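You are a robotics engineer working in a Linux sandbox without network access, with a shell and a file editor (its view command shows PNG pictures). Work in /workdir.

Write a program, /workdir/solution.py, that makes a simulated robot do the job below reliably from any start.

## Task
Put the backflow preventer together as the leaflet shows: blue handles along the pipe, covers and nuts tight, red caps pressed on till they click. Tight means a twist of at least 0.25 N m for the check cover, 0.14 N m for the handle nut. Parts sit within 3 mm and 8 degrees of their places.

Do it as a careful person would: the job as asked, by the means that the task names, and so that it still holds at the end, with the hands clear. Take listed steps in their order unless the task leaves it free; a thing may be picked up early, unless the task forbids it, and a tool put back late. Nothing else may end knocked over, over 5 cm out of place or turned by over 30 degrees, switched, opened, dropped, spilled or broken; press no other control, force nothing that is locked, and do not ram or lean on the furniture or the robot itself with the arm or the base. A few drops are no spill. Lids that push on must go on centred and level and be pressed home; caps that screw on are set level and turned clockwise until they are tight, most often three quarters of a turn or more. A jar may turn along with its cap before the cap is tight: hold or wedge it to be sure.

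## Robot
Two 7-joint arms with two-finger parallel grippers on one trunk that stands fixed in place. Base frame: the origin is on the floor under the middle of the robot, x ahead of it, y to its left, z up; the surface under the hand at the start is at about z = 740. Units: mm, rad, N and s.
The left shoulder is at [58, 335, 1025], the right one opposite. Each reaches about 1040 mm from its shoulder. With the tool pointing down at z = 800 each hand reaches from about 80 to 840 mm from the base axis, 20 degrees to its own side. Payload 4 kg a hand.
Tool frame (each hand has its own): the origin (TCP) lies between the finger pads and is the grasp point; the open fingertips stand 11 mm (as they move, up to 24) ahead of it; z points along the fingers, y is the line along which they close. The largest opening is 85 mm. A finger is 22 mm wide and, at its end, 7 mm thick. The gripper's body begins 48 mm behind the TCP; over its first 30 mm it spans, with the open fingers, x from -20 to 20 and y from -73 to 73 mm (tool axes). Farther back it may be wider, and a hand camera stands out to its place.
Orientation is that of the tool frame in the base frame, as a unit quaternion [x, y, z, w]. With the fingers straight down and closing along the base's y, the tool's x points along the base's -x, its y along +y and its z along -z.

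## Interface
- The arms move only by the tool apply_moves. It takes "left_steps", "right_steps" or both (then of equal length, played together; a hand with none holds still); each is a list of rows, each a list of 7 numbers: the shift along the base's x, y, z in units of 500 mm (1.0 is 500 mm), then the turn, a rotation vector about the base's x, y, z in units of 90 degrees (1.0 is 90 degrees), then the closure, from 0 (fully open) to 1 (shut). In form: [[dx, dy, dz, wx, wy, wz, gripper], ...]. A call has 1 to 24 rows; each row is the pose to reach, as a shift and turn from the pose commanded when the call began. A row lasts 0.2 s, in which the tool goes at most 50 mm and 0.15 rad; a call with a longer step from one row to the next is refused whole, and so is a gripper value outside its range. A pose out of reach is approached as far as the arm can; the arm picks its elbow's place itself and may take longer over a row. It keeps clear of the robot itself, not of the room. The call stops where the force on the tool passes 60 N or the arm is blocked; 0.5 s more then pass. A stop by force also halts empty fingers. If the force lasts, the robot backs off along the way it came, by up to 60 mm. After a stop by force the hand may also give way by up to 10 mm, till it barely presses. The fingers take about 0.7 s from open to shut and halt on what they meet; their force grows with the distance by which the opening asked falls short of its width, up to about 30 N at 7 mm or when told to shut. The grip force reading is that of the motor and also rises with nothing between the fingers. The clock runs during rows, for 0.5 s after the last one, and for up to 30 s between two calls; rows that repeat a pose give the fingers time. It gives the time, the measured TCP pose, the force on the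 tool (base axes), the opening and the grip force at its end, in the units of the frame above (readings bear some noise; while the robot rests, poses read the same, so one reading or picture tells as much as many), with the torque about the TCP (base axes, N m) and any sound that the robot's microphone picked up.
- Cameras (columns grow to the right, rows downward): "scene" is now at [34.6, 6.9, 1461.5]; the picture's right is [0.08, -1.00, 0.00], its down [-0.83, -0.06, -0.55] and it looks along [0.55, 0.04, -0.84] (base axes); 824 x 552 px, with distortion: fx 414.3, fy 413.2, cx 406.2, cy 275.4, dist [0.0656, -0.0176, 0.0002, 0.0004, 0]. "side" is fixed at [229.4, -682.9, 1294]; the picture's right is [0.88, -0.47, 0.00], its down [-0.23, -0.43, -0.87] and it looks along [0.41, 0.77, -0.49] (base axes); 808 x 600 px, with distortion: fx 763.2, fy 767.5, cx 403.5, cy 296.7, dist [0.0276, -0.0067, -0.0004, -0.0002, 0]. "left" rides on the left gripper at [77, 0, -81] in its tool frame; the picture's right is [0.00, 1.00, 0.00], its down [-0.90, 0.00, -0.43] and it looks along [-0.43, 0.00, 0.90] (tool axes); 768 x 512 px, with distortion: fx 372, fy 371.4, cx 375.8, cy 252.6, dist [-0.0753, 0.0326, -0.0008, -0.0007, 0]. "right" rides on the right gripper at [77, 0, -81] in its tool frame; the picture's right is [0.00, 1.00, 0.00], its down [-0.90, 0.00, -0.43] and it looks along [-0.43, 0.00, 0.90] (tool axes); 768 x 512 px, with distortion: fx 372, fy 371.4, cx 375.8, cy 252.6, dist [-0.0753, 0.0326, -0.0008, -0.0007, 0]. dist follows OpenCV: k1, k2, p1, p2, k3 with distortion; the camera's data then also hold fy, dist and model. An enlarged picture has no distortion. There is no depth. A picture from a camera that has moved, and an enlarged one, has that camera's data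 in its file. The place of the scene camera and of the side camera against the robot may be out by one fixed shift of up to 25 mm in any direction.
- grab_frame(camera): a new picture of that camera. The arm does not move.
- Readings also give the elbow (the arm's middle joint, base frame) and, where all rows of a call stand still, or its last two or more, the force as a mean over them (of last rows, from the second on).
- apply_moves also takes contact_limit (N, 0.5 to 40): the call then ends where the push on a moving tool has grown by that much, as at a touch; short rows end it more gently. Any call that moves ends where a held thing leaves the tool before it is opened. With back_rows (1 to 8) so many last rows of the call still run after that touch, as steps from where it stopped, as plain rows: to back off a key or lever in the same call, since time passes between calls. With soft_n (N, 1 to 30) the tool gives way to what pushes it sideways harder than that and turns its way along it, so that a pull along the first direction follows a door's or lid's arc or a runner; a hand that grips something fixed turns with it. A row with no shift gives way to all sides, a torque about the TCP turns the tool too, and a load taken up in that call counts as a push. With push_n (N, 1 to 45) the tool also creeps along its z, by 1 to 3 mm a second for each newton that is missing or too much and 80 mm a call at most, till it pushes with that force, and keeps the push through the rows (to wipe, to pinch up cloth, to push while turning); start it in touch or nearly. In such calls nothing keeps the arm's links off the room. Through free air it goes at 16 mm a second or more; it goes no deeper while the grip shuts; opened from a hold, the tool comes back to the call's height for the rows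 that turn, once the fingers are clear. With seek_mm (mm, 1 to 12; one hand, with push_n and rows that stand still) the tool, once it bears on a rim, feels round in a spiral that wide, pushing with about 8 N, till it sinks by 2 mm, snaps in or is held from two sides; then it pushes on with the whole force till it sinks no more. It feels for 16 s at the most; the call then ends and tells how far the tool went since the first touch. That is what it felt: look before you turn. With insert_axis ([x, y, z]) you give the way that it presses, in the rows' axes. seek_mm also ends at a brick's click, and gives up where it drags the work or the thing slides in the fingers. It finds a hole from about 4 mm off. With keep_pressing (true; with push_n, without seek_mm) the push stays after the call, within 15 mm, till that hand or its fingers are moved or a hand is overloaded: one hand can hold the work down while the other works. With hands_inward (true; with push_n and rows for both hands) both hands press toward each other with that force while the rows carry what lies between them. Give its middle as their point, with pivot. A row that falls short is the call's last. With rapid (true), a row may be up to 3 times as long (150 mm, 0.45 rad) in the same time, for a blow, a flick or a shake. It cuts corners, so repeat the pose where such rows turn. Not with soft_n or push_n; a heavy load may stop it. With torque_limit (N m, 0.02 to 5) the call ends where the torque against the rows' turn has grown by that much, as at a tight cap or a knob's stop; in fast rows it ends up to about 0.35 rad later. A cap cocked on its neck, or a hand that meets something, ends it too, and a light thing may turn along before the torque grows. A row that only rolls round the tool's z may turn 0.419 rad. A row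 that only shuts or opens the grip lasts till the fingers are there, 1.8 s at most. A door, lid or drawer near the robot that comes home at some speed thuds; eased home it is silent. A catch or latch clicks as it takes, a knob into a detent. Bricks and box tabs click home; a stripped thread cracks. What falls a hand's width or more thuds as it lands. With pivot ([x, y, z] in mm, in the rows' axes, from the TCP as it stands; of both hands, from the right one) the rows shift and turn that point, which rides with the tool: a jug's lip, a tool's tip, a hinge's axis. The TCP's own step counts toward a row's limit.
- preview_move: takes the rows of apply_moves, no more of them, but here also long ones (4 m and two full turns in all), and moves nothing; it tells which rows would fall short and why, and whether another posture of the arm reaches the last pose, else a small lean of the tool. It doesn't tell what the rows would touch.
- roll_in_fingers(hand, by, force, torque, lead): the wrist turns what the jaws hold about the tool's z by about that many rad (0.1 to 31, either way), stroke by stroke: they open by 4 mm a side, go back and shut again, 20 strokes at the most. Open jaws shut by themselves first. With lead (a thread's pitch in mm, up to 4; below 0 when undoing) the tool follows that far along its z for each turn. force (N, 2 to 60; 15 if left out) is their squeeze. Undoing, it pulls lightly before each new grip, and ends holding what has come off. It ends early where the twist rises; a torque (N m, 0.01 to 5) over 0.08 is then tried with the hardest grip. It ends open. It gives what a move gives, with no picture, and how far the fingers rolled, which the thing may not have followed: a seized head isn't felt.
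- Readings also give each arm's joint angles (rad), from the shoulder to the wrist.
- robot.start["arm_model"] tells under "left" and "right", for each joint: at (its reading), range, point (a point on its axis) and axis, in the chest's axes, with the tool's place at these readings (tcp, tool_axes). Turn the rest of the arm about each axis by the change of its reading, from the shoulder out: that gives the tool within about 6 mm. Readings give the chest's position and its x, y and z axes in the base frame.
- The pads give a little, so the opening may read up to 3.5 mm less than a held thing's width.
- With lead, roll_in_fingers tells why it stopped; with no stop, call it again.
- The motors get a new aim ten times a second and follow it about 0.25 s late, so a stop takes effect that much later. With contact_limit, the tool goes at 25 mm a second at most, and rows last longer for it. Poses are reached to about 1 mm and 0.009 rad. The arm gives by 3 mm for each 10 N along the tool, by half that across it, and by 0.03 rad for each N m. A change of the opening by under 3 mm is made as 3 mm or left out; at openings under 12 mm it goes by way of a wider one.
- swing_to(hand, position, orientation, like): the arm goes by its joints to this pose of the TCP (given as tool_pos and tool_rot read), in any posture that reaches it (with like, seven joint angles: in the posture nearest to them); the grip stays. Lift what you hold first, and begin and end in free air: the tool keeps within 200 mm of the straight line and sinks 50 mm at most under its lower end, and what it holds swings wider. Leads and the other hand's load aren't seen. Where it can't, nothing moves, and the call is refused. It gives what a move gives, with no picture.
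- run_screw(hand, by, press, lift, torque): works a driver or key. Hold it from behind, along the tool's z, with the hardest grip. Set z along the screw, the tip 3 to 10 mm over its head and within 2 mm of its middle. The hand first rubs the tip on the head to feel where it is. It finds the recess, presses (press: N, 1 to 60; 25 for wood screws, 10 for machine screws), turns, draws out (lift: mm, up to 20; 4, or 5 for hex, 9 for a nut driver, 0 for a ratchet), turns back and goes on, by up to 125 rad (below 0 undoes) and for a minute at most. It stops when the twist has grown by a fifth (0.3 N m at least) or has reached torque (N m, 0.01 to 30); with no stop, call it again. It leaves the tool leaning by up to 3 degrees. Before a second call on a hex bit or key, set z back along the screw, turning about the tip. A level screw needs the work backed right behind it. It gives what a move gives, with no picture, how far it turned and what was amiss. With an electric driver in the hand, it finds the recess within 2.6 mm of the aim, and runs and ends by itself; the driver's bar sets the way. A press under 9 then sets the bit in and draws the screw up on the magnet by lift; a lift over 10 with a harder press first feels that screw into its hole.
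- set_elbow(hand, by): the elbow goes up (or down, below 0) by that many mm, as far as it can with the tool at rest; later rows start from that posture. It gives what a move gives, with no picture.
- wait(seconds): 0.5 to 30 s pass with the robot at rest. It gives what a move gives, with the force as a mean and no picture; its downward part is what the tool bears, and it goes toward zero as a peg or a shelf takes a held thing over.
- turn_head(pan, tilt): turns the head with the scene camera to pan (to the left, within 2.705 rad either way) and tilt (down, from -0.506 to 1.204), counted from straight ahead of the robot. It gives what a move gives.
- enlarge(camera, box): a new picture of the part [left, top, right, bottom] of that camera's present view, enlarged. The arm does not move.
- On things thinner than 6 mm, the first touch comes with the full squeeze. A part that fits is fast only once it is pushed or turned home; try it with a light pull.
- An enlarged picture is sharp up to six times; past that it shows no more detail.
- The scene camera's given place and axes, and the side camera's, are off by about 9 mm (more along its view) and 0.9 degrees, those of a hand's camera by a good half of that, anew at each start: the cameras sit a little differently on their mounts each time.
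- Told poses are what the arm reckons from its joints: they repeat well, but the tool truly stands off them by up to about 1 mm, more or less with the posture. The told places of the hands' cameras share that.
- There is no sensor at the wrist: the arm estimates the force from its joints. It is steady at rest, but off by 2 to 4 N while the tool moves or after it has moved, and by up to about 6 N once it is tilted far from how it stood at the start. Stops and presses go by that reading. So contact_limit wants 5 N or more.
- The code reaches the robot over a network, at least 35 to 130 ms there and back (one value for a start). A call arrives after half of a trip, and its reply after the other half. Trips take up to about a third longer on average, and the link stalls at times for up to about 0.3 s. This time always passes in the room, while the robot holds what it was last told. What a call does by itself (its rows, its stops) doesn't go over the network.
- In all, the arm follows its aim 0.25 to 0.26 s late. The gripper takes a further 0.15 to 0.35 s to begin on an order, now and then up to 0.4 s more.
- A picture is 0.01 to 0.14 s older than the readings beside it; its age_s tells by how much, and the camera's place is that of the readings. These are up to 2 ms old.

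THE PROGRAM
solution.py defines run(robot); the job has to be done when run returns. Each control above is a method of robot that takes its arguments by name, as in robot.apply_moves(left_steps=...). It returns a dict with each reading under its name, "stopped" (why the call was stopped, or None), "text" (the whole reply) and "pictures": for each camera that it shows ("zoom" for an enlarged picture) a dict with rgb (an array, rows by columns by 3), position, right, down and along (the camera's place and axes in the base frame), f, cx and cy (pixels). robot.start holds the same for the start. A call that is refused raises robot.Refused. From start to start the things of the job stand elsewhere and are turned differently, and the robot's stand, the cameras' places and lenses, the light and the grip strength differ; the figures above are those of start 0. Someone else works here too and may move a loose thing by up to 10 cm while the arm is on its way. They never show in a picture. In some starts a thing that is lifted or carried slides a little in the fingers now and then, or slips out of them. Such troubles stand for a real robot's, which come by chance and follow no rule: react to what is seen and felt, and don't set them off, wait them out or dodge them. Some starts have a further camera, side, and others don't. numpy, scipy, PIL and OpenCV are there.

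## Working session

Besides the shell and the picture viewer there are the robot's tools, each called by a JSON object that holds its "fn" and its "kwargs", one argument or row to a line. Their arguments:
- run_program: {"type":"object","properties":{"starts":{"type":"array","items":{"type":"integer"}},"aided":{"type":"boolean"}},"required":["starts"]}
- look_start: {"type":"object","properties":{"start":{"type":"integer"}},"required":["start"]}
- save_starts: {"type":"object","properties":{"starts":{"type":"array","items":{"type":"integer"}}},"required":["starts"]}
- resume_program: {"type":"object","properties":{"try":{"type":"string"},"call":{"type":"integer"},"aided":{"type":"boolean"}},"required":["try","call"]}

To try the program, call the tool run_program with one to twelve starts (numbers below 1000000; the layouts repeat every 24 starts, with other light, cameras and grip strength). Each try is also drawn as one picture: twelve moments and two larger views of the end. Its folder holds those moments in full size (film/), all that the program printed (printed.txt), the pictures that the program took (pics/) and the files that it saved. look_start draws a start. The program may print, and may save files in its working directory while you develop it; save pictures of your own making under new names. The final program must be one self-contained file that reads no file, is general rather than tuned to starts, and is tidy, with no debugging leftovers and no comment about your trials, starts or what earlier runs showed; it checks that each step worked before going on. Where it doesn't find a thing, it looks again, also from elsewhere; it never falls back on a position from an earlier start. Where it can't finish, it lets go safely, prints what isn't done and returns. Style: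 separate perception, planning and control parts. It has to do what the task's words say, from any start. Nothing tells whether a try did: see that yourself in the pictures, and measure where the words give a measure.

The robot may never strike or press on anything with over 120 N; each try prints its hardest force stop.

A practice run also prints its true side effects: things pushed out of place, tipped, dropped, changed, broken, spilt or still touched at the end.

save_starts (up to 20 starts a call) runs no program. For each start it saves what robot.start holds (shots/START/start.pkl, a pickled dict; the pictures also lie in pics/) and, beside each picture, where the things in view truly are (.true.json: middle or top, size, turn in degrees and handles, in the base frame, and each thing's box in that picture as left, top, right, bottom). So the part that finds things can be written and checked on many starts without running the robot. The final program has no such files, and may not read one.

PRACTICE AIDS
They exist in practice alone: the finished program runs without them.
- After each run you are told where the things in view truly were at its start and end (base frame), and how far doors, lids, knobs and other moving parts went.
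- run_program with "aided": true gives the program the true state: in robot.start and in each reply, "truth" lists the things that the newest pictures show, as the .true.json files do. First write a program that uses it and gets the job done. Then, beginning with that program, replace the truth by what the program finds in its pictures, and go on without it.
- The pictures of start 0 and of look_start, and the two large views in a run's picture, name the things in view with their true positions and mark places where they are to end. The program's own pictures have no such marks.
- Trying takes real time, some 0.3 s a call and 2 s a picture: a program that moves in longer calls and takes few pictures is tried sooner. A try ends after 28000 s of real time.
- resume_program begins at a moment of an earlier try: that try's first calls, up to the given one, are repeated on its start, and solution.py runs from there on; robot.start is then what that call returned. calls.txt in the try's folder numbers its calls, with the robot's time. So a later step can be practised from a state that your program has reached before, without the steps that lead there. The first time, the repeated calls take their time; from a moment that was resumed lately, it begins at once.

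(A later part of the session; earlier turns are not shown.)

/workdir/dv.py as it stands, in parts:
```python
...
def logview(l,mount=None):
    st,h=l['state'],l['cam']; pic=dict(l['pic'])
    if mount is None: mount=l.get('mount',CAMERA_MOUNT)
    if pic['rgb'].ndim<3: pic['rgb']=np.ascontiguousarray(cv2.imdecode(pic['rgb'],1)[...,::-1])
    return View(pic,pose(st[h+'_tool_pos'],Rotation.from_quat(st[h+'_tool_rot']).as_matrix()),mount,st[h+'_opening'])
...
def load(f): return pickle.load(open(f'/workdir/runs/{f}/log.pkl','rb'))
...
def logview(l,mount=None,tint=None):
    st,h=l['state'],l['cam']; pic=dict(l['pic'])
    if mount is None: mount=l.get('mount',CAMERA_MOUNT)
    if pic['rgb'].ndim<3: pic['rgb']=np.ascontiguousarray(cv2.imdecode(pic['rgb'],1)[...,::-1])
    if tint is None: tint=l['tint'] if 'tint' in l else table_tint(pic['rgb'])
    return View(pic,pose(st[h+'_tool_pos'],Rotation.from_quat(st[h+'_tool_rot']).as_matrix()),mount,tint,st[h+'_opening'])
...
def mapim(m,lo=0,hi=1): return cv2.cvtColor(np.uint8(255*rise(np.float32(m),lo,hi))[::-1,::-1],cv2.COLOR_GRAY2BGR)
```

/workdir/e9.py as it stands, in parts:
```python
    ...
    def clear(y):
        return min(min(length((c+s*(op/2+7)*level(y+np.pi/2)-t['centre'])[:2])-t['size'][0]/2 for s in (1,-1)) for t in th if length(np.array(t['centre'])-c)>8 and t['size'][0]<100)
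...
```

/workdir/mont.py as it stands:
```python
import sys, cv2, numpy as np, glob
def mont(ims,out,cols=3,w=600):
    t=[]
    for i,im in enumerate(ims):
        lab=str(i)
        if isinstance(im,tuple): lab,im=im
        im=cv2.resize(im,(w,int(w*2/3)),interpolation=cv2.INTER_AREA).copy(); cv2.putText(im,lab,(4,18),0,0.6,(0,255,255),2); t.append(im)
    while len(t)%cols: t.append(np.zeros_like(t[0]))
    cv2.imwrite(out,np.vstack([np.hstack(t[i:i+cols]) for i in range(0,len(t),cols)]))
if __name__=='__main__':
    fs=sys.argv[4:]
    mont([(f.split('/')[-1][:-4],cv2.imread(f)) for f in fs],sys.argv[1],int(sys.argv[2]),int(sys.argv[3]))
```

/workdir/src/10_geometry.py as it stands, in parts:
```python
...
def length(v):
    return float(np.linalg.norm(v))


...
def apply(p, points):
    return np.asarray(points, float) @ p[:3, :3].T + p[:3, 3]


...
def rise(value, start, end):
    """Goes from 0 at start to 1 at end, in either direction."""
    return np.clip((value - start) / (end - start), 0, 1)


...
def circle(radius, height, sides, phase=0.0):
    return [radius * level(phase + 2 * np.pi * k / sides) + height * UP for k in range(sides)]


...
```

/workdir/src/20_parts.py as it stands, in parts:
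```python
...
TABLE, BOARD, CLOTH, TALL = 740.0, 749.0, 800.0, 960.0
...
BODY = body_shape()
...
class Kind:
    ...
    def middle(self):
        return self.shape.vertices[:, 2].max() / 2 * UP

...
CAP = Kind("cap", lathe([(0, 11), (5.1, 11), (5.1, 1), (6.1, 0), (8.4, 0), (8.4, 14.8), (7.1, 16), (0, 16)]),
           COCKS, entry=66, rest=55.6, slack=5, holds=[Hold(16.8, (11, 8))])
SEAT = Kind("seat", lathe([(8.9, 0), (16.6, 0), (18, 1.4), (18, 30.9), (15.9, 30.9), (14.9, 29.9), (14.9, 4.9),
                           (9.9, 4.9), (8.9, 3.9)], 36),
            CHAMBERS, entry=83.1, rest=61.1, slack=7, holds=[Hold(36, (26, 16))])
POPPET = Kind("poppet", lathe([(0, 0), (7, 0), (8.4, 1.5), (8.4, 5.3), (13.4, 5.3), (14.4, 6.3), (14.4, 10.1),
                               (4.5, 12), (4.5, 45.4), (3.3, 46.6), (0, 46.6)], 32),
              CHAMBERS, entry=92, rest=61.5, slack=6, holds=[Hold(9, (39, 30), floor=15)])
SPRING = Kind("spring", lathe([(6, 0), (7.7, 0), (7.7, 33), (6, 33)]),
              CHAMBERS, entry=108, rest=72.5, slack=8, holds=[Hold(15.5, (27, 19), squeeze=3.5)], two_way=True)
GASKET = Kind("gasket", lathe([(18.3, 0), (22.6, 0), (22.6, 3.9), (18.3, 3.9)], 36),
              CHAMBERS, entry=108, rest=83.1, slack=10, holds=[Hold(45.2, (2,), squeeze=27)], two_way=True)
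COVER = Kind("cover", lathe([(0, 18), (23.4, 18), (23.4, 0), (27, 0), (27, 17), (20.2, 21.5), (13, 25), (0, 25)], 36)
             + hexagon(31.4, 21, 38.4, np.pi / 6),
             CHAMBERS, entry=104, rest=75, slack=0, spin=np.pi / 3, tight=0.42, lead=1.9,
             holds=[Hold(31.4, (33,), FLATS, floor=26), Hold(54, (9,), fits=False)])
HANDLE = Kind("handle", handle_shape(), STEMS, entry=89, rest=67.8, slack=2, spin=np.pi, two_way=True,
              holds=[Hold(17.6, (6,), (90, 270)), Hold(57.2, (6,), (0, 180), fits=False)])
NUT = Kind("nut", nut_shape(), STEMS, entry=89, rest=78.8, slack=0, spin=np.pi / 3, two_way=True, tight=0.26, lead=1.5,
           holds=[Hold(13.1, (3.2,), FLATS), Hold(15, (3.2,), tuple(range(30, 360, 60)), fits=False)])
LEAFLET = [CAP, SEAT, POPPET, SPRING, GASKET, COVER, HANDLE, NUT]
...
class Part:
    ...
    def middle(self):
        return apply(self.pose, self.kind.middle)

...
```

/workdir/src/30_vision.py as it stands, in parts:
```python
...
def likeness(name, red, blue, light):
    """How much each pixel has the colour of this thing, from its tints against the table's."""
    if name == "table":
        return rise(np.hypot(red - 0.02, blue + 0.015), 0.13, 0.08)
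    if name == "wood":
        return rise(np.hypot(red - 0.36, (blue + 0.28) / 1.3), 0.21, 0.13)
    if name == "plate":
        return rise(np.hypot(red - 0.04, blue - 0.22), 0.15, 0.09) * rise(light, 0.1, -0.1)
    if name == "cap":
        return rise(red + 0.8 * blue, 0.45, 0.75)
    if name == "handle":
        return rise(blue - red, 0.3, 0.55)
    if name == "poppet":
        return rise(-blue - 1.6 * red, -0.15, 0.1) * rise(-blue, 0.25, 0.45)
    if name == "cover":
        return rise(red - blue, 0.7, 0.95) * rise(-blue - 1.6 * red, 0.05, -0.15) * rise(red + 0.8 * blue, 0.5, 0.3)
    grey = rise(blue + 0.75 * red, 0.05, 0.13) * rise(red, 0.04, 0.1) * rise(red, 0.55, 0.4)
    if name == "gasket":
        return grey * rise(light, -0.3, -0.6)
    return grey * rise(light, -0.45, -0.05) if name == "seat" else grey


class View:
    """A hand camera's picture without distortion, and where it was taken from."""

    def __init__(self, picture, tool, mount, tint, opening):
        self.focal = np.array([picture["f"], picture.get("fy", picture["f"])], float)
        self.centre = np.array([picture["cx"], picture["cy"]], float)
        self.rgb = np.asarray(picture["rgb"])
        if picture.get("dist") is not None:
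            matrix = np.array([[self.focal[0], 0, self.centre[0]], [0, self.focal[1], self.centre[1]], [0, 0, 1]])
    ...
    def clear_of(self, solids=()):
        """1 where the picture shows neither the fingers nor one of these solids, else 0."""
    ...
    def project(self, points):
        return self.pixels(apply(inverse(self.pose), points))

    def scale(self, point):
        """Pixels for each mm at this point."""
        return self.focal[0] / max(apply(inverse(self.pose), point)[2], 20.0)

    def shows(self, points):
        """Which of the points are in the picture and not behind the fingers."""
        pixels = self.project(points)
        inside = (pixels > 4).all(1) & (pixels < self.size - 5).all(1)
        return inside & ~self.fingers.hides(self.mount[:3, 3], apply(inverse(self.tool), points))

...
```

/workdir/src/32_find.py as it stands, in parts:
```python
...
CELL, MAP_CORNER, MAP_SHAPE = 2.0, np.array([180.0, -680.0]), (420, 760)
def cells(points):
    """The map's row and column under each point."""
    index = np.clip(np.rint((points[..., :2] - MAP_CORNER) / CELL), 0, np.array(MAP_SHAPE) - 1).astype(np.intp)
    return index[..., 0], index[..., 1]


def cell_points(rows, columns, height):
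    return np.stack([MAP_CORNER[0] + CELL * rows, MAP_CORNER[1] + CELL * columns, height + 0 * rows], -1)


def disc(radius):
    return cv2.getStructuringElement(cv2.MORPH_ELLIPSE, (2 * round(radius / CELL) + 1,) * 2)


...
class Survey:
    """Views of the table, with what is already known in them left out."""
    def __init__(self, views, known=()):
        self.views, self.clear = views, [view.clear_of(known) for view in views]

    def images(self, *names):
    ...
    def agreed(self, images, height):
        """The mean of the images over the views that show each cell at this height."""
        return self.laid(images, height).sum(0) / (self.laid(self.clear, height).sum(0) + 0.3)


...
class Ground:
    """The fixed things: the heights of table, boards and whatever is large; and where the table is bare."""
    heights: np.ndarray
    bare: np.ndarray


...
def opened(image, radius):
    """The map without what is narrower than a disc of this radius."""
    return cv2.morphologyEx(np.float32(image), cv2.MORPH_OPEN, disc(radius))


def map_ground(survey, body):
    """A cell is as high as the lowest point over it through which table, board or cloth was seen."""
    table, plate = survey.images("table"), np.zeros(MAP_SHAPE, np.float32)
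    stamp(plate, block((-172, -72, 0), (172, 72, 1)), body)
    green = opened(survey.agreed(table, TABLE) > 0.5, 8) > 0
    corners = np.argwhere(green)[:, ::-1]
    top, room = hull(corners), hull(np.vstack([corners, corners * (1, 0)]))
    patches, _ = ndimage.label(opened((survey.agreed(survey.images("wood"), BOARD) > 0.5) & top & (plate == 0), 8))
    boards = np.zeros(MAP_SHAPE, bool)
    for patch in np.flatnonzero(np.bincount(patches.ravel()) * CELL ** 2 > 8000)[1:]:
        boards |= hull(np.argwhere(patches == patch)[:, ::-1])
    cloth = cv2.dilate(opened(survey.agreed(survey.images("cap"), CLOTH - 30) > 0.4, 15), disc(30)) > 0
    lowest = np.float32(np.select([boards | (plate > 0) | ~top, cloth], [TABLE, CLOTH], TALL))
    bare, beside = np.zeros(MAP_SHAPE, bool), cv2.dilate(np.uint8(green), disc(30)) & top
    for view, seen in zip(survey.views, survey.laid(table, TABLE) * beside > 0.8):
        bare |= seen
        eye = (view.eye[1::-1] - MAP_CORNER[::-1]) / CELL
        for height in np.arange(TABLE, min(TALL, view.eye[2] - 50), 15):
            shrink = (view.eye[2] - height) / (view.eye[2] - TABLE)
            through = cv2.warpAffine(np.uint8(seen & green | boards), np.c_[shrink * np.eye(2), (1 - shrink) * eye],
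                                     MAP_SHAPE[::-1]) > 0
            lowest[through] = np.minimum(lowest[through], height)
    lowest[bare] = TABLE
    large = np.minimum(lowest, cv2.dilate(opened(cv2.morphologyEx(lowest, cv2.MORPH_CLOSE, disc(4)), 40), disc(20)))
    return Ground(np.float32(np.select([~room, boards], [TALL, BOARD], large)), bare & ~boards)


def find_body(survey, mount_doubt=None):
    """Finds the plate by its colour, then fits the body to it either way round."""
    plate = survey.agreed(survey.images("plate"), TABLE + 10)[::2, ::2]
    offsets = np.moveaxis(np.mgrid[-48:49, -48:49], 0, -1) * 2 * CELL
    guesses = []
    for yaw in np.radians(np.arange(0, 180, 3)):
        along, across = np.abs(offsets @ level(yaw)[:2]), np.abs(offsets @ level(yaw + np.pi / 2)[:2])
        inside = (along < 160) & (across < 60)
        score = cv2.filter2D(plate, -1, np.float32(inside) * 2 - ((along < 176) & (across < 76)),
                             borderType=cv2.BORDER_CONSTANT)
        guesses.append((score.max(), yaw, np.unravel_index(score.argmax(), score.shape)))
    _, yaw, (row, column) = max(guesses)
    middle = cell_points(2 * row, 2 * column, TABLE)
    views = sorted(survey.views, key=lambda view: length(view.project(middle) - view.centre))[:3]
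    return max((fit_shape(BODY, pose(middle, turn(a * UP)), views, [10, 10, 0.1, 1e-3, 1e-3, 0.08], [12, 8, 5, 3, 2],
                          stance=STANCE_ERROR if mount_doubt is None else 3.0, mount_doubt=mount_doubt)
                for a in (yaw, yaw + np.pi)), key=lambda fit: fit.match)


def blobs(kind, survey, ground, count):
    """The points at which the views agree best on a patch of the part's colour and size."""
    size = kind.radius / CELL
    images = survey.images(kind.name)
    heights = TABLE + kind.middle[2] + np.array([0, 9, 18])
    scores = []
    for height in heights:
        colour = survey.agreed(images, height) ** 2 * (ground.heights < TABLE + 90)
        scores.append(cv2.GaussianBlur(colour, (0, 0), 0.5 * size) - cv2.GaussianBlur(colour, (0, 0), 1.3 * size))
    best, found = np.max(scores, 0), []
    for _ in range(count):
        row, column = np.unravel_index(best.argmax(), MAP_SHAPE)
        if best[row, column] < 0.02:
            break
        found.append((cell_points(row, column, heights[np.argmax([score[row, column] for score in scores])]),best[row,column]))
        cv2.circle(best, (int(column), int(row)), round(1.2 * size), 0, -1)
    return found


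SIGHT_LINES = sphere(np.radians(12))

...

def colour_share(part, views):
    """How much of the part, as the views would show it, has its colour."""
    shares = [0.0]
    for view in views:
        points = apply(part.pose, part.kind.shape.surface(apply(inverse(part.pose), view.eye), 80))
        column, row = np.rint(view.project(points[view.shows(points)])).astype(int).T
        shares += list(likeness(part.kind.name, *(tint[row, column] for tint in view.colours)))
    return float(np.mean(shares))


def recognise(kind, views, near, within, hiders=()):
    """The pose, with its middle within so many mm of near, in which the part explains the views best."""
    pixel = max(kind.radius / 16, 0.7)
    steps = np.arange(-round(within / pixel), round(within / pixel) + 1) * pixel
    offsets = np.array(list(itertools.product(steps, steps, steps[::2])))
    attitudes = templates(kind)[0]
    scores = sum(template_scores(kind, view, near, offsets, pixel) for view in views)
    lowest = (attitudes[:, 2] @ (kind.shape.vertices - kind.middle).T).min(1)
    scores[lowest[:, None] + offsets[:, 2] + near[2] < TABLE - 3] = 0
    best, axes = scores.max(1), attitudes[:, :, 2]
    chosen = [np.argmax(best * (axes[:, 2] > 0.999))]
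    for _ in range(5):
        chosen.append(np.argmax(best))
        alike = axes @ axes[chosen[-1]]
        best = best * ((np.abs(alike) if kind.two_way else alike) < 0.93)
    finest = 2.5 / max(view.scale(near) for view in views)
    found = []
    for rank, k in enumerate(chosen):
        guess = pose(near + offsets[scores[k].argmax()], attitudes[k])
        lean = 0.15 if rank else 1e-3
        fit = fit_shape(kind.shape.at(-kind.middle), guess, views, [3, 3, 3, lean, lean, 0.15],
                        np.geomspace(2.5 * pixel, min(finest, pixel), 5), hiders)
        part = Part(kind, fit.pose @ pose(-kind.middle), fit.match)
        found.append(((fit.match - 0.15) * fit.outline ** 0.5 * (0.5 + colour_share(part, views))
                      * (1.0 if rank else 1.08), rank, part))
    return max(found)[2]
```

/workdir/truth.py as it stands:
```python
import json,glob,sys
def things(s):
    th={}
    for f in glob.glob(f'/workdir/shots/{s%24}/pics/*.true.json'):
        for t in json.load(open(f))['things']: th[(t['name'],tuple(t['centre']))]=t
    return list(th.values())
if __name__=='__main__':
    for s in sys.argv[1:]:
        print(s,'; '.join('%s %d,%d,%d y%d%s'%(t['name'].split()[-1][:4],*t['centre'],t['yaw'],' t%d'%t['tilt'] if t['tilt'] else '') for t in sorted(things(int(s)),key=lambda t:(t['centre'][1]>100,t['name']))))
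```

```bash
cd /workdir && python3 - <<'E'
s=open('src/32_find.py').read()
a=s.index('def blobs'); b=s.index('SIGHT_LINES =')
s=s[:a]+'''def colour_patches(kind, survey, ground):
    """The points at which the views agree best on a patch of the part's colour and size, the best first."""
    size, images = kind.radius / CELL, survey.images(kind.name)
    reach = np.hypot(*np.mgrid[-round(2 * size):round(2 * size) + 1, -round(2 * size):round(2 * size) + 1]) / size
    inner = np.exp(-((reach - 0.9) / 0.15) ** 2 if kind is GASKET else -(reach / 0.7) ** 2)
    outer = np.exp(-((reach - 1.5) / 0.4) ** 2)
    heights = TABLE + kind.middle[2] + np.arange(0, 21, 5)
    scores = np.array([cv2.filter2D(survey.agreed(images, height) ** 1.5, -1, inner / inner.sum() - outer / outer.sum())
                       for height in heights])
    best = scores.max(0) * (cv2.dilate(ground.heights, disc(10)) < CLOTH + 20)
    while best.max() > 0.04:
        row, column = np.unravel_index(best.argmax(), MAP_SHAPE)
        yield cell_points(row, column, heights[scores[:, row, column].argmax()])
        cv2.circle(best, (int(column), int(row)), round(1.4 * size), 0, -1)


'''+s[b:]
s=s.replace('''        self.views, self.clear = views, [view.clear_of(known) for view in views]
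''','''        self.views, self.known, self.clear = views, list(known), [view.clear_of(known) for view in views]

    def leave_out(self, solids):
        self.known += solids
        self.clear = [clear * view.clear_of(solids) for view, clear in zip(self.views, self.clear)]

    def showing(self, point, count):
        """The nearest views that show the point and what is round it."""
        around = point + 15 * np.array([X, Y, -X, -Y])
        views = [view for view, clear in zip(self.views, self.clear) if view.shows(around).all()
                 and clear[tuple(np.int32(view.project(around).T[::-1]))].any()]
        return sorted(views, key=lambda view: length(view.eye - point))[:count]
''')
s=s.replace('''    views = sorted(survey.views, key=lambda view: length(view.project(middle) - view.centre))[:3]
''','''    views = survey.showing(middle, 3)
''')
s+='''

def find_parts(survey, ground, wanted, dismissed):
    """The likeliest so many parts of each kind. Kinds that are easily told come first and are then left out.
    A part counts for less where a closer look has found none before."""
    parts = []
    for kind in (COVER, HANDLE, POPPET, CAP, SEAT, GASKET, SPRING, NUT):
        rated = []
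        for point in itertools.islice(colour_patches(kind, survey, ground), wanted[kind] and wanted[kind] + 4):
            views = survey.showing(point, 4)
            if len(views) > 1:
                part = recognise(kind, views, point, 10, survey.known[:1])
                doubts = sum(old.kind is kind and length(old.middle - part.middle) < 15 for old in dismissed)
                rated.append((part.match * (0.5 + colour_share(part, views)) * 0.75 ** doubts, part))
        chosen = []
        for rating, part in sorted(rated, key=lambda pair: -pair[0]):
            part.rating = rating  #DEV
            if rating > 0.45 and all(length(other.middle - part.middle) > kind.radius for other in chosen):
                chosen.append(part)
        find_parts.extra[kind] = chosen[wanted[kind]:]  #DEV
        parts += chosen[:wanted[kind]]
        survey.leave_out([part.solid for part in chosen[:wanted[kind]]])
    return parts
find_parts.extra = {}  #DEV
'''
open('src/32_find.py','w').write(s)
E
cat > t_inv.py <<'E'
from dv import *
import truth as T
cal=pickle.load(open('tmp/cal.pkl','rb'))
def world(s):
    L=load(f'022_start{s}'); V=[logview(l,cal[s,l['cam']]) for l in L]
    B=find_body(Survey(V)).pose; S=Survey(V,[(BODY,B)]); return V,B,S,map_ground(S,B)
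if __name__=='__main__':
  for s in map(int,sys.argv[1:]):
    V,B,S,g=world(s); t0=time.time()
    P=find_parts(S,g,{k:len(k.places) for k in LEAFLET},[]); out=[]
    for k in LEAFLET:
        th=[t for t in T.things(s) if t['name'].endswith(k.name)]; o=k.name[:4]; hit=0
        for r in [p for p in P if p.kind is k]:
            t=min(th,key=lambda t:length(r.middle-t['centre'])); d=length(r.middle-t['centre']); hit+=d<12; tl=np.degrees(r.tilt)
            o+=' %.2f'%r.rating+(('[d%.0f]'%d if d>3 else '')+('[t%d:%d]'%(tl,t['tilt']) if abs(tl-t['tilt'])>6 else '') if d<12 else '(%d,%d t%d)'%(*r.middle[:2],tl))
        e=find_parts.extra[k]
        out.append(o+(' MISS' if hit<len(th) else '')+(' >%.2f'%e[0].rating if e else ''))
    print(s,' | '.join(out),round(time.time()-t0),'s',flush=True)
    pickle.dump((B,g.heights,g.bare,[(p.kind.name,p.pose) for p in P]),open(f'tmp/world{s}.pkl','wb'))
E
python3 t_inv.py 24 25 26 27 28 29 > tmp/o1 & python3 t_inv.py 30 31 32 33 34 35 > tmp/o2; wait; cat tmp/o1 tmp/o2
```

```text
24 cap 1.00(809,-282 t0) 0.99 0.97(673,-284 t0) >0.67 | seat 0.89 0.83 | popp 1.06 0.90 | spri 0.94 0.93 >0.71 | gask 0.88 0.79 | cove 0.90 0.90 | hand 1.24 1.09 | nut 0.92[t12:0] 0.76 8 s
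25 cap 1.00 0.99(716,-286 t0) 0.99(644,-346 t0) >0.65 | seat MISS | popp 1.07 1.02 | spri 0.68(546,-200 t74) 0.67(399,403 t82) MISS | gask 0.79 0.79 | cove 1.02 0.82 | hand 1.20 1.09 | nut 0.87 0.84 >0.79 7 s
26 cap 1.06 1.04(715,-217 t0) 0.94(714,-12 t0) >0.53 | seat 0.92 0.73[t161:18] >0.57 | popp 1.13 1.02 | spri 0.96 0.86(849,420 t79) MISS >0.83 | gask 0.82 0.70 | cove 1.00 0.94 | hand 1.19 1.15 | nut 0.97[t17:0] 0.97(835,17 t81) MISS >0.90 8 s
27 cap 1.04 0.94(823,-138 t0) 0.94(806,-226 t0) >0.67 | seat 0.67 0.66(894,-47 t108) MISS | popp 1.04[d4] 0.85 | spri 0.82[d3] 0.79(447,352 t89) MISS >0.74 | gask 0.74 0.68 | cove 0.99 0.91 | hand 1.10[t6:0] 0.99[d4] | nut 0.89[t13:0] 0.69(603,-112 t54) MISS >0.68 7 s
28 cap 1.10(777,-47 t89) 1.02 1.00(760,-88 t0) >0.57 | seat 0.72 0.48(841,-44 t55) MISS | popp 1.21 0.90 | spri 0.85(518,423 t70) 0.84 MISS >0.60 | gask 0.76 0.76 | cove 0.96 0.93 | hand 1.19[d4][t73:90] 1.13 | nut 0.96(498,328 t97) 0.90(496,314 t78) MISS >0.89 7 s
29 cap 1.03(764,-200 t0) 1.01(745,-340 t0) 1.00 >0.65 | seat 0.52(808,-62 t63) MISS | popp 1.13 1.02 | spri 0.93 0.69(543,-198 t78) MISS >0.57 | gask 0.78 0.78 | cove 0.90 0.88 | hand 1.12 1.09 | nut 0.92 0.87(514,424 t25) MISS >0.83 7 s
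30 cap 1.03 1.02(679,-317 t0) 1.02(622,-331 t0) >0.72 | seat 0.67(843,248 t90) MISS | popp 1.06 0.99 | spri 0.72(417,236 t70) 0.72(557,-219 t88) MISS | gask 0.81 0.79 | cove 1.01 0.92 | hand 1.13 1.07 | nut 0.96 0.96(357,-376 t59) MISS >0.92 8 s
31 cap 1.01(729,-227 t0) 1.00(755,-373 t0) 0.96 >0.63 | seat 0.81(837,150 t100) 0.76 MISS >0.69 | popp 1.06 0.90 | spri 0.92 0.89 >0.81 | gask 0.78 0.72 | cove 0.94 0.83 | hand 1.26 1.17 | nut 1.08[t14:0] 0.78(221,365 t90) MISS >0.78 8 s
32 cap 1.05 1.02(678,-12 t0) 1.01(774,-62 t0) >0.65 | seat 0.90 0.73[d3][t161:19] >0.55 | popp 1.13 1.06 | spri 0.94 0.91 >0.71 | gask 0.78 0.73 | cove 1.02 1.00 | hand 1.20 1.17 | nut 0.99[d3][t14:0] 0.96(830,393 t82) MISS >0.89 7 s
33 cap 1.08(792,-380 t0) 1.06(789,-177 t0) 1.06 >0.81 | seat 0.94 0.86 | popp 1.10 1.04 | spri 0.54(742,-634 t60) 0.53(613,-635 t90) MISS >0.53 | gask 0.85 0.85 | cove 1.03 0.95 | hand 1.20 1.06 | nut 1.06(884,184 t72) 0.82 MISS >0.80 7 s
34 cap 1.04(719,-124 t0) 1.01(611,-266 t0) 0.98 >0.64 | seat 0.61(835,-59 t80) MISS | popp 1.07 1.04 | spri 0.89[d3] 0.82 >0.69 | gask 0.78 0.76 | cove 1.05 0.84 | hand 1.19 1.17 | nut 0.90(827,-80 t83) 0.88 MISS >0.51 7 s
35 cap 1.04(788,-213 t0) 1.03 0.98(728,-223 t0) >0.67 | seat 0.84 MISS | popp 1.01 1.00 | spri 0.96[d4] 0.63(478,211 t84) MISS | gask 0.77 0.69 | cove 1.02 0.94 | hand 1.12 1.07 | nut 1.09[t15:0] 0.89(583,177 t92) MISS >0.75 7 s
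```

```bash
cd /workdir && python3 - <<'E'
s=open('src/32_find.py').read()
s=s.replace('''    scores = np.array([cv2.filter2D(survey.agreed(images, height) ** 1.5, -1, inner / inner.sum() - outer / outer.sum())
                       for height in heights])
    best = scores.max(0) * (cv2.dilate(ground.heights, disc(10)) < CLOTH + 20)
''','''    scores = np.array([cv2.filter2D(survey.agreed(images, height) ** 1.5, -1, inner / inner.sum() - outer / outer.sum())
                       for height in heights])
    tall = (ground.heights > BOARD) & (cv2.dilate(ground.heights, disc(60)) > CLOTH + 40)
    best = scores.max(0) * (1 - cv2.dilate(np.uint8(tall), disc(10)))
''')
a=s.index('def colour_share'); b=s.index('def recognise')
s=s[:a]+'''def standing_out(part, views):
    """How much more of the part's colour the views show inside its outline than just outside."""
    gains = [0.0]
    for view in views:
        corners, rim = view.project(apply(part.pose, part.kind.shape.vertices)), 5 * view.scale(part.middle)
        low = np.int32(np.clip(corners.min(0) - rim, 0, view.size - 1))
        high = np.int32(np.clip(corners.max(0) + rim, low + 1, view.size))
        colour = likeness(part.kind.name, *(tint[low[1]:high[1], low[0]:high[0]] for tint in view.colours))
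        outside = np.ones(colour.shape, np.uint8)
        for face in np.int32(np.rint(corners - low))[part.kind.shape.faces]:
            cv2.fillConvexPoly(outside, face, 0)
        away = cv2.distanceTransform(outside, cv2.DIST_L2, 3) / rim
        inner, outer = colour[away == 0], colour[(away > 0.25) & (away < 1)]
        if len(inner) and len(outer):
            gains.append(inner.mean() - outer.mean())
    return max(float(np.sum(gains)) / len(views), 0.0)


'''+s[b:]
s=s.replace("(0.5 + colour_share(part, views))\n","(0.3 + standing_out(part, views))\n").replace("part.match * (0.5 + colour_share(part, views))","part.match * (0.3 + standing_out(part, views))").replace("rating > 0.45","rating > 0.25")
open('src/32_find.py','w').write(s)
E
python3 t_inv.py 24 25 26 27 28 29 > tmp/o1 & python3 t_inv.py 30 31 32 33 34 35 > tmp/o2; wait; cat tmp/o1 tmp/o2
```

```text
24 cap 0.77(809,-282 t0) 0.76 0.75(673,-284 t0) >0.35 | seat 0.69 0.63 | popp 0.89 0.75 | spri 0.75 0.74 >0.34 | gask 0.71 0.62 | cove 0.75 0.74 | hand 1.03 0.90 | nut 0.68[t12:0] 0.51 7 s
25 cap 0.78 0.76(716,-286 t0) 0.75(644,-346 t0) >0.32 | seat MISS | popp 0.90 0.84 | spri 0.39(399,403 t82) MISS | gask 0.62 0.59 | cove 0.84 0.67 | hand 0.94 0.88 | nut 0.56 0.53(393,234 t0) MISS >0.48 6 s
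26 cap 0.82 0.81(715,-217 t0) 0.75(714,-12 t0) | seat 0.69 0.53[t161:18] | popp 0.94 0.85 | spri 0.78 0.68[d3] | gask 0.63 0.54 | cove 0.82 0.77 | hand 0.94 0.90 | nut 0.72[t17:0] 0.51 >0.25 6 s
27 cap 0.81 0.74(823,-138 t0) 0.71(806,-226 t0) | seat 0.41 MISS | popp 0.86[d4] 0.70 | spri 0.64[d3] 0.59 >0.48 | gask 0.57 0.52 | cove 0.79 0.72 | hand 0.86[t6:0] 0.78[d4] | nut 0.58[t13:0] 0.45[d4] >0.38 6 s
28 cap 0.90(777,-47 t89) 0.80 0.76(760,-88 t0) | seat 0.60 0.35 | popp 1.03 0.74 | spri 0.69 0.48[d5][t72:90] | gask 0.60 0.58 | cove 0.77 0.76 | hand 0.89 0.84[d4][t73:90] | nut 0.55[d3] 0.48 7 s
29 cap 0.79(764,-200 t0) 0.78 0.77(745,-340 t0) >0.33 | seat MISS | popp 0.95 0.84 | spri 0.74 0.29(541,-195 t93) MISS >0.28 | gask 0.62 0.60 | cove 0.73 0.72 | hand 0.89 0.86 | nut 0.60 0.50(214,408 t61) MISS >0.45 7 s
30 cap 0.79(679,-317 t0) 0.79 0.79(622,-331 t0) >0.34 | seat MISS | popp 0.88 0.82 | spri 0.35(417,236 t70) 0.33(557,-219 t88) MISS | gask 0.62 0.62 | cove 0.84 0.75 | hand 0.89 0.88 | nut 0.62 0.57(356,-376 t45) MISS >0.38 7 s
31 cap 0.77(728,-227 t177) 0.76(755,-373 t0) 0.75 >0.33 | seat 0.61 0.44 >0.37 | popp 0.88 0.74 | spri 0.66 0.58 >0.29 | gask 0.60 0.56 | cove 0.78 0.69 | hand 0.99 0.95 | nut 0.77[t14:0] 0.43(221,365 t90) MISS >0.41 7 s
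32 cap 0.83 0.80(678,-12 t0) 0.79(774,-62 t0) | seat 0.72 0.51[d3][t161:19] | popp 0.96 0.89 | spri 0.75 0.71 | gask 0.61 0.57 | cove 0.83 0.83 | hand 0.95 0.92 | nut 0.64[t28:0] 0.51 >0.29 6 s
33 cap 0.85(792,-380 t0) 0.84 0.82(789,-177 t0) >0.41 | seat 0.74 0.66 | popp 0.92 0.87 | spri MISS | gask 0.68 0.67 | cove 0.83 0.77 | hand 0.98 0.84 | nut 0.60 0.50(451,332 t0) MISS >0.47 6 s
34 cap 0.80(719,-124 t0) 0.78(611,-266 t0) 0.77 >0.27 | seat 0.61 MISS | popp 0.88 0.86 | spri 0.72[d3] 0.50 >0.39 | gask 0.61 0.58 | cove 0.85 0.67 | hand 0.95 0.93 | nut 0.56 MISS 7 s
35 cap 0.81(788,-213 t0) 0.79 0.75(728,-223 t0) | seat 0.63 MISS | popp 0.83 0.83 | spri 0.73[d4] 0.28(478,211 t84) MISS | gask 0.59 0.53 | cove 0.83 0.76 | hand 0.89 0.85 | nut 0.76[t15:0] 0.58(583,177 t92) MISS >0.43 7 s
```

```bash
cd /workdir && rm -f tmp/a.png; python3 - <<'E'
from t_inv import *
ims=[]
for s,name in ((25,'seat'),(29,'seat'),(33,'spring'),(30,'spring'),(34,'nut'),(31,'nut')):
    V,B,S,g=world(s); k=KINDS[name]
    for t in [t for t in T.things(s) if t['name'].endswith(name)]:
        c=np.array(t['centre'],float); v=S.showing(c,4)[0]; u=v.project(c).astype(int); sl=np.s_[max(u[1]-34,0):u[1]+34,max(u[0]-51,0):u[0]+51]
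        up=lambda a:cv2.resize(a,(306,204),interpolation=cv2.INTER_CUBIC)
        ims+=[(f'{s} {name}',up(v.rgb[sl][...,::-1])),('',up(cv2.cvtColor(np.uint8(255*likeness(name,*v.colours)[sl]),8)))]
        w=np.s_[u[1]-6:u[1]+6,u[0]-6:u[0]+6]
        print(s,name,v.tint,[np.percentile(x[w],[20,50,80]).round(2).tolist() for x in v.colours])
mont(ims,'tmp/a.png',6,280)
E
```

```text
25 seat [-0.14 -0.16] [[0.01, 0.03, 0.05], [0.05, 0.08, 0.09], [-0.69, -0.6, -0.51]]
25 seat [-0.15 -0.17] [[0.18, 0.26, 0.28], [-0.05, -0.03, 0.05], [-0.41, -0.3, -0.2]]
29 seat [-0.09 -0.21] [[0.01, 0.03, 0.06], [0.07, 0.09, 0.11], [-0.85, -0.78, -0.73]]
29 seat [-0.12 -0.2 ] [[0.19, 0.28, 0.28], [-0.06, -0.05, 0.03], [-0.54, -0.43, -0.34]]
33 spring [-0.1  -0.17] [[0.11, 0.13, 0.14], [0.05, 0.09, 0.12], [-0.35, -0.06, 0.23]]
33 spring [-0.11 -0.14] [[0.04, 0.1, 0.13], [0.02, 0.03, 0.06], [-0.91, -0.6, -0.03]]
30 spring [-0.11 -0.17] [[0.2, 0.24, 0.27], [-0.06, 0.0, 0.07], [-0.62, -0.14, 0.13]]
30 spring [-0.13 -0.16] [[0.12, 0.13, 0.16], [0.06, 0.09, 0.13], [-0.09, 0.08, 0.18]]
34 nut [-0.07 -0.23] [[0.23, 0.24, 0.3], [-0.04, 0.03, 0.05], [-0.24, 0.13, 0.24]]
34 nut [-0.09 -0.22] [[0.11, 0.13, 0.25], [0.06, 0.16, 0.19], [-0.13, 0.33, 0.55]]
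31 nut [-0.12 -0.19] [[0.25, 0.29, 0.37], [-0.13, -0.03, 0.02], [-0.42, 0.03, 0.27]]
31 nut [-0.11 -0.16] [[0.25, 0.3, 0.37], [-0.17, -0.09, -0.02], [-0.34, -0.09, 0.12]]
```

View /workdir/tmp/a.png

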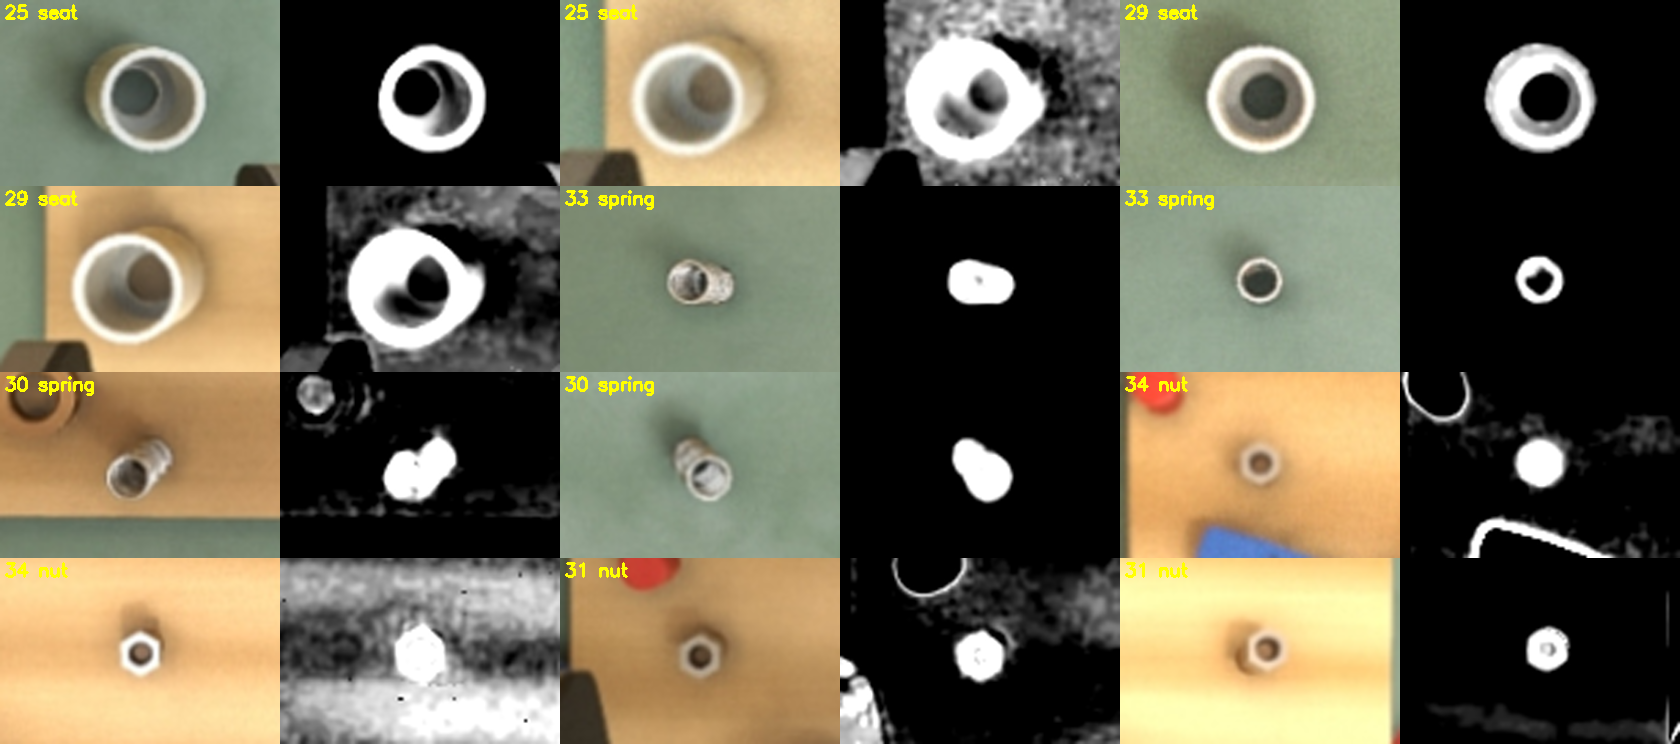

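```bash
cd /workdir && python3 - <<'E'
s=open('src/32_find.py').read()
a=s.index('    size, images = kind.radius / CELL'); b=s.index('    heights = TABLE + kind.middle[2] + np.arange')
s=s[:a]+'''    images, reach = survey.images(kind.name), CELL * np.hypot(*np.mgrid[-25:26, -25:26])
    inner = reach < np.hypot(*kind.shape.vertices[:, :2].T).max() + 1
    outer = np.abs(reach - kind.radius - 8) < 4
'''+s[b:]
s=s.replace("round(1.4 * size), 0, -1)","round(1.4 * kind.radius / CELL), 0, -1)")
s=s.replace("    best = scores.max(0) * (1 - cv2.dilate(np.uint8(tall), disc(10)))","    best = scores.max(0) * (1 - cv2.dilate(np.uint8(tall), disc(10))) * cv2.dilate(np.uint8(ground.bare), disc(150))")
s=s.replace("    best = scores.max(0) * (1 - cv2.dilate(np.uint8(tall), disc(10))) * cv2.dilate(np.uint8(ground.bare), disc(150))","    best = scores.max(0) * ground.top * (1 - cv2.dilate(np.uint8(tall), disc(10)))")
s=s.replace('''and where the table is bare."""
    heights: np.ndarray
''','''where the table is, and where bare."""
    heights: np.ndarray
    top: np.ndarray
''').replace("large)), bare & ~boards)","large)), top, bare & ~boards)")
s=s.replace("wanted[kind] and wanted[kind] + 4","wanted[kind] and wanted[kind] + 6")
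open('src/32_find.py','w').write(s)
s=open('src/30_vision.py').read()
s=s.replace("grey = rise(blue + 0.75 * red, 0.05, 0.13) * rise(red, 0.04, 0.1) * rise(red, 0.55, 0.4)","grey = rise(blue + 0.75 * red, 0.05, 0.13) * rise(red, 0.04, 0.1) * rise(red, 0.55, 0.4) * rise(blue, -0.15, -0.05)")
s=s.replace("rise(light, -0.45, -0.05) if name == \"seat\"","rise(light, -0.7, -0.3) if name == \"seat\"")
open('src/30_vision.py','w').write(s)
E
python3 t_inv.py 24 25 26 27 28 29 > tmp/o1 & python3 t_inv.py 30 31 32 33 34 35 > tmp/o2; wait; cat tmp/o1 tmp/o2 | sed 's/cap.*| seat/seat/; s/| popp[^|]*//; s/| cove.*| nut/| nut/'
```

```text
24 seat 0.75 0.71 | spri 0.74 0.74 >0.32 | gask 0.63 0.52 | nut 0.65[t12:0] 0.33(277,83 t68) MISS >0.31 8 s
25 seat 0.77 0.59 | spri 0.73 0.34(213,356 t91) MISS >0.29 | gask 0.57 0.51 | nut 0.58 MISS 6 s
26 seat 0.80 0.78 | spri 0.78 0.68[d3] | gask 0.57 0.49 >0.47 | nut MISS 7 s
27 seat 0.70[d4] 0.50 | spri 0.61[d3] 0.59 >0.29 | gask 0.52 0.48 | nut 0.58[t10:0] MISS 7 s
28 seat 0.70 0.48 | spri 0.68[d3] 0.48[d5][t72:90] >0.32 | gask 0.52 0.52 >0.33 | nut 0.63[d4] 0.27(207,371 t58) MISS >0.27 8 s
29 seat 0.72 0.67 >0.25 | spri 0.75 0.52(210,396 t82) MISS >0.51 | gask 0.53 0.53 | nut 0.62 0.53(514,424 t25) MISS >0.27 7 s
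30 seat 0.79 0.71 | spri 0.80[d4] 0.58 | gask 0.57 0.56 | nut 0.65 0.35(223,353 t28) MISS >0.33 8 s
31 seat 0.69 0.56 >0.36 | spri 0.64 0.63 >0.35 | gask 0.55 0.50 | nut 0.45(220,365 t90) 0.44(535,-642 t45) MISS 7 s
32 seat 0.80 0.80 | spri 0.75 0.69 >0.37 | gask 0.54 0.51 >0.37 | nut 0.66[d3][t16:0] 0.29(218,345 t59) MISS >0.27 7 s
33 seat 0.81 0.76 >0.27 | spri 0.77 0.74 >0.27 | gask 0.61 0.59 | nut 0.55 0.34(269,192 t68) MISS >0.27 8 s
34 seat 0.71 0.60 | spri 0.73 0.59 >0.33 | gask 0.54 0.49 | nut 0.62 MISS 7 s
35 seat 0.74 0.73 >0.37 | spri 0.78 0.47[d4][t58:90] | gask 0.53 0.49 | nut MISS 7 s
```

```bash
cd /workdir && python3 - <<'E'
s=open('src/32_find.py').read()
a=s.index('    images, reach = survey.images(kind.name)'); b=s.index('    while best.max() > 0.04')
s=s[:a]+'''    images, size = survey.images(kind.name), np.hypot(*kind.shape.vertices[:, :2].T).max()
    heights, scores = TABLE + kind.middle[2] + np.arange(0, 21, 5), []
    for height in heights:
        colour = survey.agreed(images, height) ** 1.5
        scores.append(cv2.filter2D(colour - opened(colour, size + 4), -1, disc(size) / disc(size).sum()))
    tall = (ground.heights > BOARD) & (cv2.dilate(ground.heights, disc(60)) > CLOTH + 40)
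    best = np.max(scores, 0) * cv2.erode(np.uint8(ground.top & ~tall), disc(12))
'''+s[b:]
s=s.replace("heights[scores[:, row, column].argmax()]","heights[np.argmax([score[row, column] for score in scores])]")
open('src/32_find.py','w').write(s)
s=open('src/30_vision.py').read()
a=s.index('    grey = rise(blue'); b=s.index('class View')
s=s[:a]+'''    grey = rise(blue + 0.75 * red, 0.0, 0.18) * rise(red, 0.04, 0.1) * rise(red, 0.55, 0.4)
    if name == "gasket":
        return grey * rise(light, -0.3, -0.6)
    if name == "seat":
        return grey * rise(blue, -0.15, -0.05) * rise(light, -0.7, -0.3)
    return grey * rise(blue, -0.3, -0.05)


'''+s[b:]
open('src/30_vision.py','w').write(s)
E
python3 t_inv.py 24 25 26 27 28 29 > tmp/o1 & python3 t_inv.py 30 31 32 33 34 35 > tmp/o2; wait; cat tmp/o1 tmp/o2 | sed 's/([0-9]*,-[0-9]* t[0-9]*)//;s/([0-9]*,-[0-9]* t[0-9]*)//'
```

```text
24 cap 0.77 0.76 0.74 >0.34 | seat 0.72 0.68 >0.34 | popp 0.89 0.75 | spri 0.72 0.70 >0.28 | gask 0.68 0.61 | cove 0.76 0.75 | hand 1.02 0.90 | nut 0.62[t12:0] 0.48 >0.30 13 s
25 cap 0.78 0.75 0.75 >0.33 | seat 0.58 0.33(795,-644 t132) MISS >0.25 | popp 0.90 0.85 | spri 0.34(389,407 t72) MISS | gask 0.61 0.57 | cove 0.84 0.68 | hand 0.94 0.88 | nut 0.55 0.52(394,234 t0) MISS >0.40 10 s
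26 cap 0.82 0.81 0.75 | seat 0.79 0.76 | popp 0.94 0.86 | spri 0.75 0.68 | gask 0.62 0.53 >0.44 | cove 0.82 0.77 | hand 0.94 0.90 | nut 0.66[t17:0] MISS 11 s
27 cap 0.81 0.74 0.72 | seat 0.68[d4] 0.49 >0.32 | popp 0.86[d4] 0.70 | spri 0.58[d3] 0.56 >0.35 | gask 0.55 0.51 | cove 0.80 0.72 | hand 0.86[t6:0] 0.78[d4] | nut 0.51[d3] 0.38[d4] 12 s
28 cap 0.90 0.80 0.77 | seat 0.69 0.49 | popp 1.03 0.75 >0.30 | spri 0.66[d3] 0.26(237,372 t83) MISS | gask 0.58 0.57 >0.33 | cove 0.77 0.76 | hand 0.89 0.86[d7] | nut 0.58[d3] 0.57(498,328 t96) MISS >0.46 11 s
29 cap 0.79 0.78 0.77 >0.32 | seat 0.70 0.65 >0.33 | popp 0.95 0.84 | spri 0.70 0.47 >0.32 | gask 0.59 0.59 | cove 0.73 0.72 | hand 0.89 0.86 | nut 0.58 MISS 10 s
30 cap 0.80 0.79 0.78 >0.35 | seat 0.77 0.70 | popp 0.88 0.83 | spri 0.80 0.58 | gask 0.61 0.61 | cove 0.83 0.75 | hand 0.89 0.88 | nut 0.61 MISS 11 s
31 cap 0.76 0.76 0.75 >0.32 | seat 0.67 0.54 | popp 0.89 0.74 | spri 0.62 0.54 | gask 0.59 0.55 | cove 0.78 0.69 | hand 0.99 0.95 | nut 0.74[t14:0] 0.45(532,-648 t46) MISS >0.43 11 s
32 cap 0.80 0.79 0.77[d4] | seat 0.78 0.77 | popp 0.96 0.89 | spri 0.72 MISS | gask 0.59 0.55 >0.41 | cove 0.83 0.83 | hand 0.95 0.92 | nut 0.62[d3][t16:0] 0.43(572,553 t1) MISS 11 s
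33 cap 0.84 0.82 0.81 >0.39 | seat 0.78 0.75 >0.40 | popp 0.92 0.87 | spri 0.73 0.72 >0.34 | gask 0.66 0.65 | cove 0.84 0.77 | hand 0.98 0.84 | nut 0.54 0.47[d3][t28:0] >0.32 13 s
34 cap 0.80 0.78 0.77 | seat 0.69 0.61 | popp 0.88 0.86 | spri 0.69 MISS | gask 0.60 0.56 | cove 0.85 0.67 | hand 0.95 0.93 | nut 0.63 0.35(577,-266 t0) MISS 11 s
35 cap 0.81 0.79 0.76 | seat 0.71 0.71 >0.27 | popp 0.83 0.83 | spri 0.65[d4] 0.45[d4][t58:90] >0.35 | gask 0.58 0.52 | cove 0.80 0.75 | hand 0.89 0.85 | nut 0.72[t14:0] 0.43[d5] >0.34 11 s
```

```bash
cd /workdir && rm -f tmp/a.png; python3 - <<'E'
from t_inv import *
ims=[]
for s,name in ((25,'seat'),(25,'spring'),(32,'spring'),(26,'nut'),(29,'nut'),(30,'nut')):
    V,B,S,g=world(s); k=KINDS[name]
    S.leave_out([(KINDS[n].shape,p) for n,p in pickle.load(open(f'tmp/world{s}.pkl','rb'))[3] if n not in('nut','spring',name)])
    C=list(itertools.islice(colour_patches(k,S,g),25))
    for t in [t for t in T.things(s) if t['name'].endswith(name)]:
        c=np.array(t['centre'],float); rk=[i for i,p in enumerate(C) if length((p-c)[:2])<12]
        W=S.showing(c,4); r=recognise(k,W,C[rk[0]] if rk else c,10)
        print(s,name,c,rk,C[rk[0]]-c if rk else '',len(W),r.middle-c,round(r.match,2),round(standing_out(r,W),2))
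    im=mapim(S.agreed(S.images(name),760)**1.5)
    for i,p in enumerate(C[:10]): r,c=cells(p); cv2.putText(im,str(i),(int(759-c)+6,int(419-r)),0,.5,(0,255,0),1)
    ims.append((f'{s} {name}',im))
mont(ims,'tmp/a.png',2,760)
E
```

```text
25 seat [396. 406. 755.] [9] [ 0.    0.   10.45] 3 [ 0.66  0.29 -0.44] 0.73 0.72
25 seat [ 545. -200.  765.] [1] [-1.    0.   10.45] 4 [0.84 0.24 0.01] 0.61 0.66
25 spring [394. 234. 756.] [8] [0.  0.  5.5] 4 [0.53 0.34 1.37] 0.68 0.7
25 spring [ 335. -210.  756.] [3] [-1.   2.   0.5] 1 [-0.83  1.03 -0.58] 0.61 0.79
32 spring [573. 553. 765.] [10] [-1.   1.   6.5] 4 [0.07 0.78 0.07] 0.64 0.7
32 spring [369. -73. 756.] [1] [-1.   1.   0.5] 4 [-0.82  1.08  1.43] 0.65 0.81
26 nut [681. 570. 760.] [24] [1.  0.  3.2] 4 [0.45 0.41 0.6 ] 0.59 0.46
26 nut [ 680. -200.  761.] [6] [0.  0.  2.2] 2 [-0.71  1.68 -1.02] 0.73 0.6
29 nut [651. 463. 760.] []  4 [-0.48  1.84  4.34] 0.63 0.48
29 nut [ 680. -350.  761.] [2] [0.  0.  2.2] 4 [-0.63  0.1   0.18] 0.71 0.52
30 nut [680. 430. 760.] [18] [0.  0.  3.2] 4 [0.22 0.12 1.01] 0.67 0.38
30 nut [ 680. -350.  761.] [2] [0.  0.  2.2] 4 [-0.4   0.95  1.15] 0.73 0.53
```

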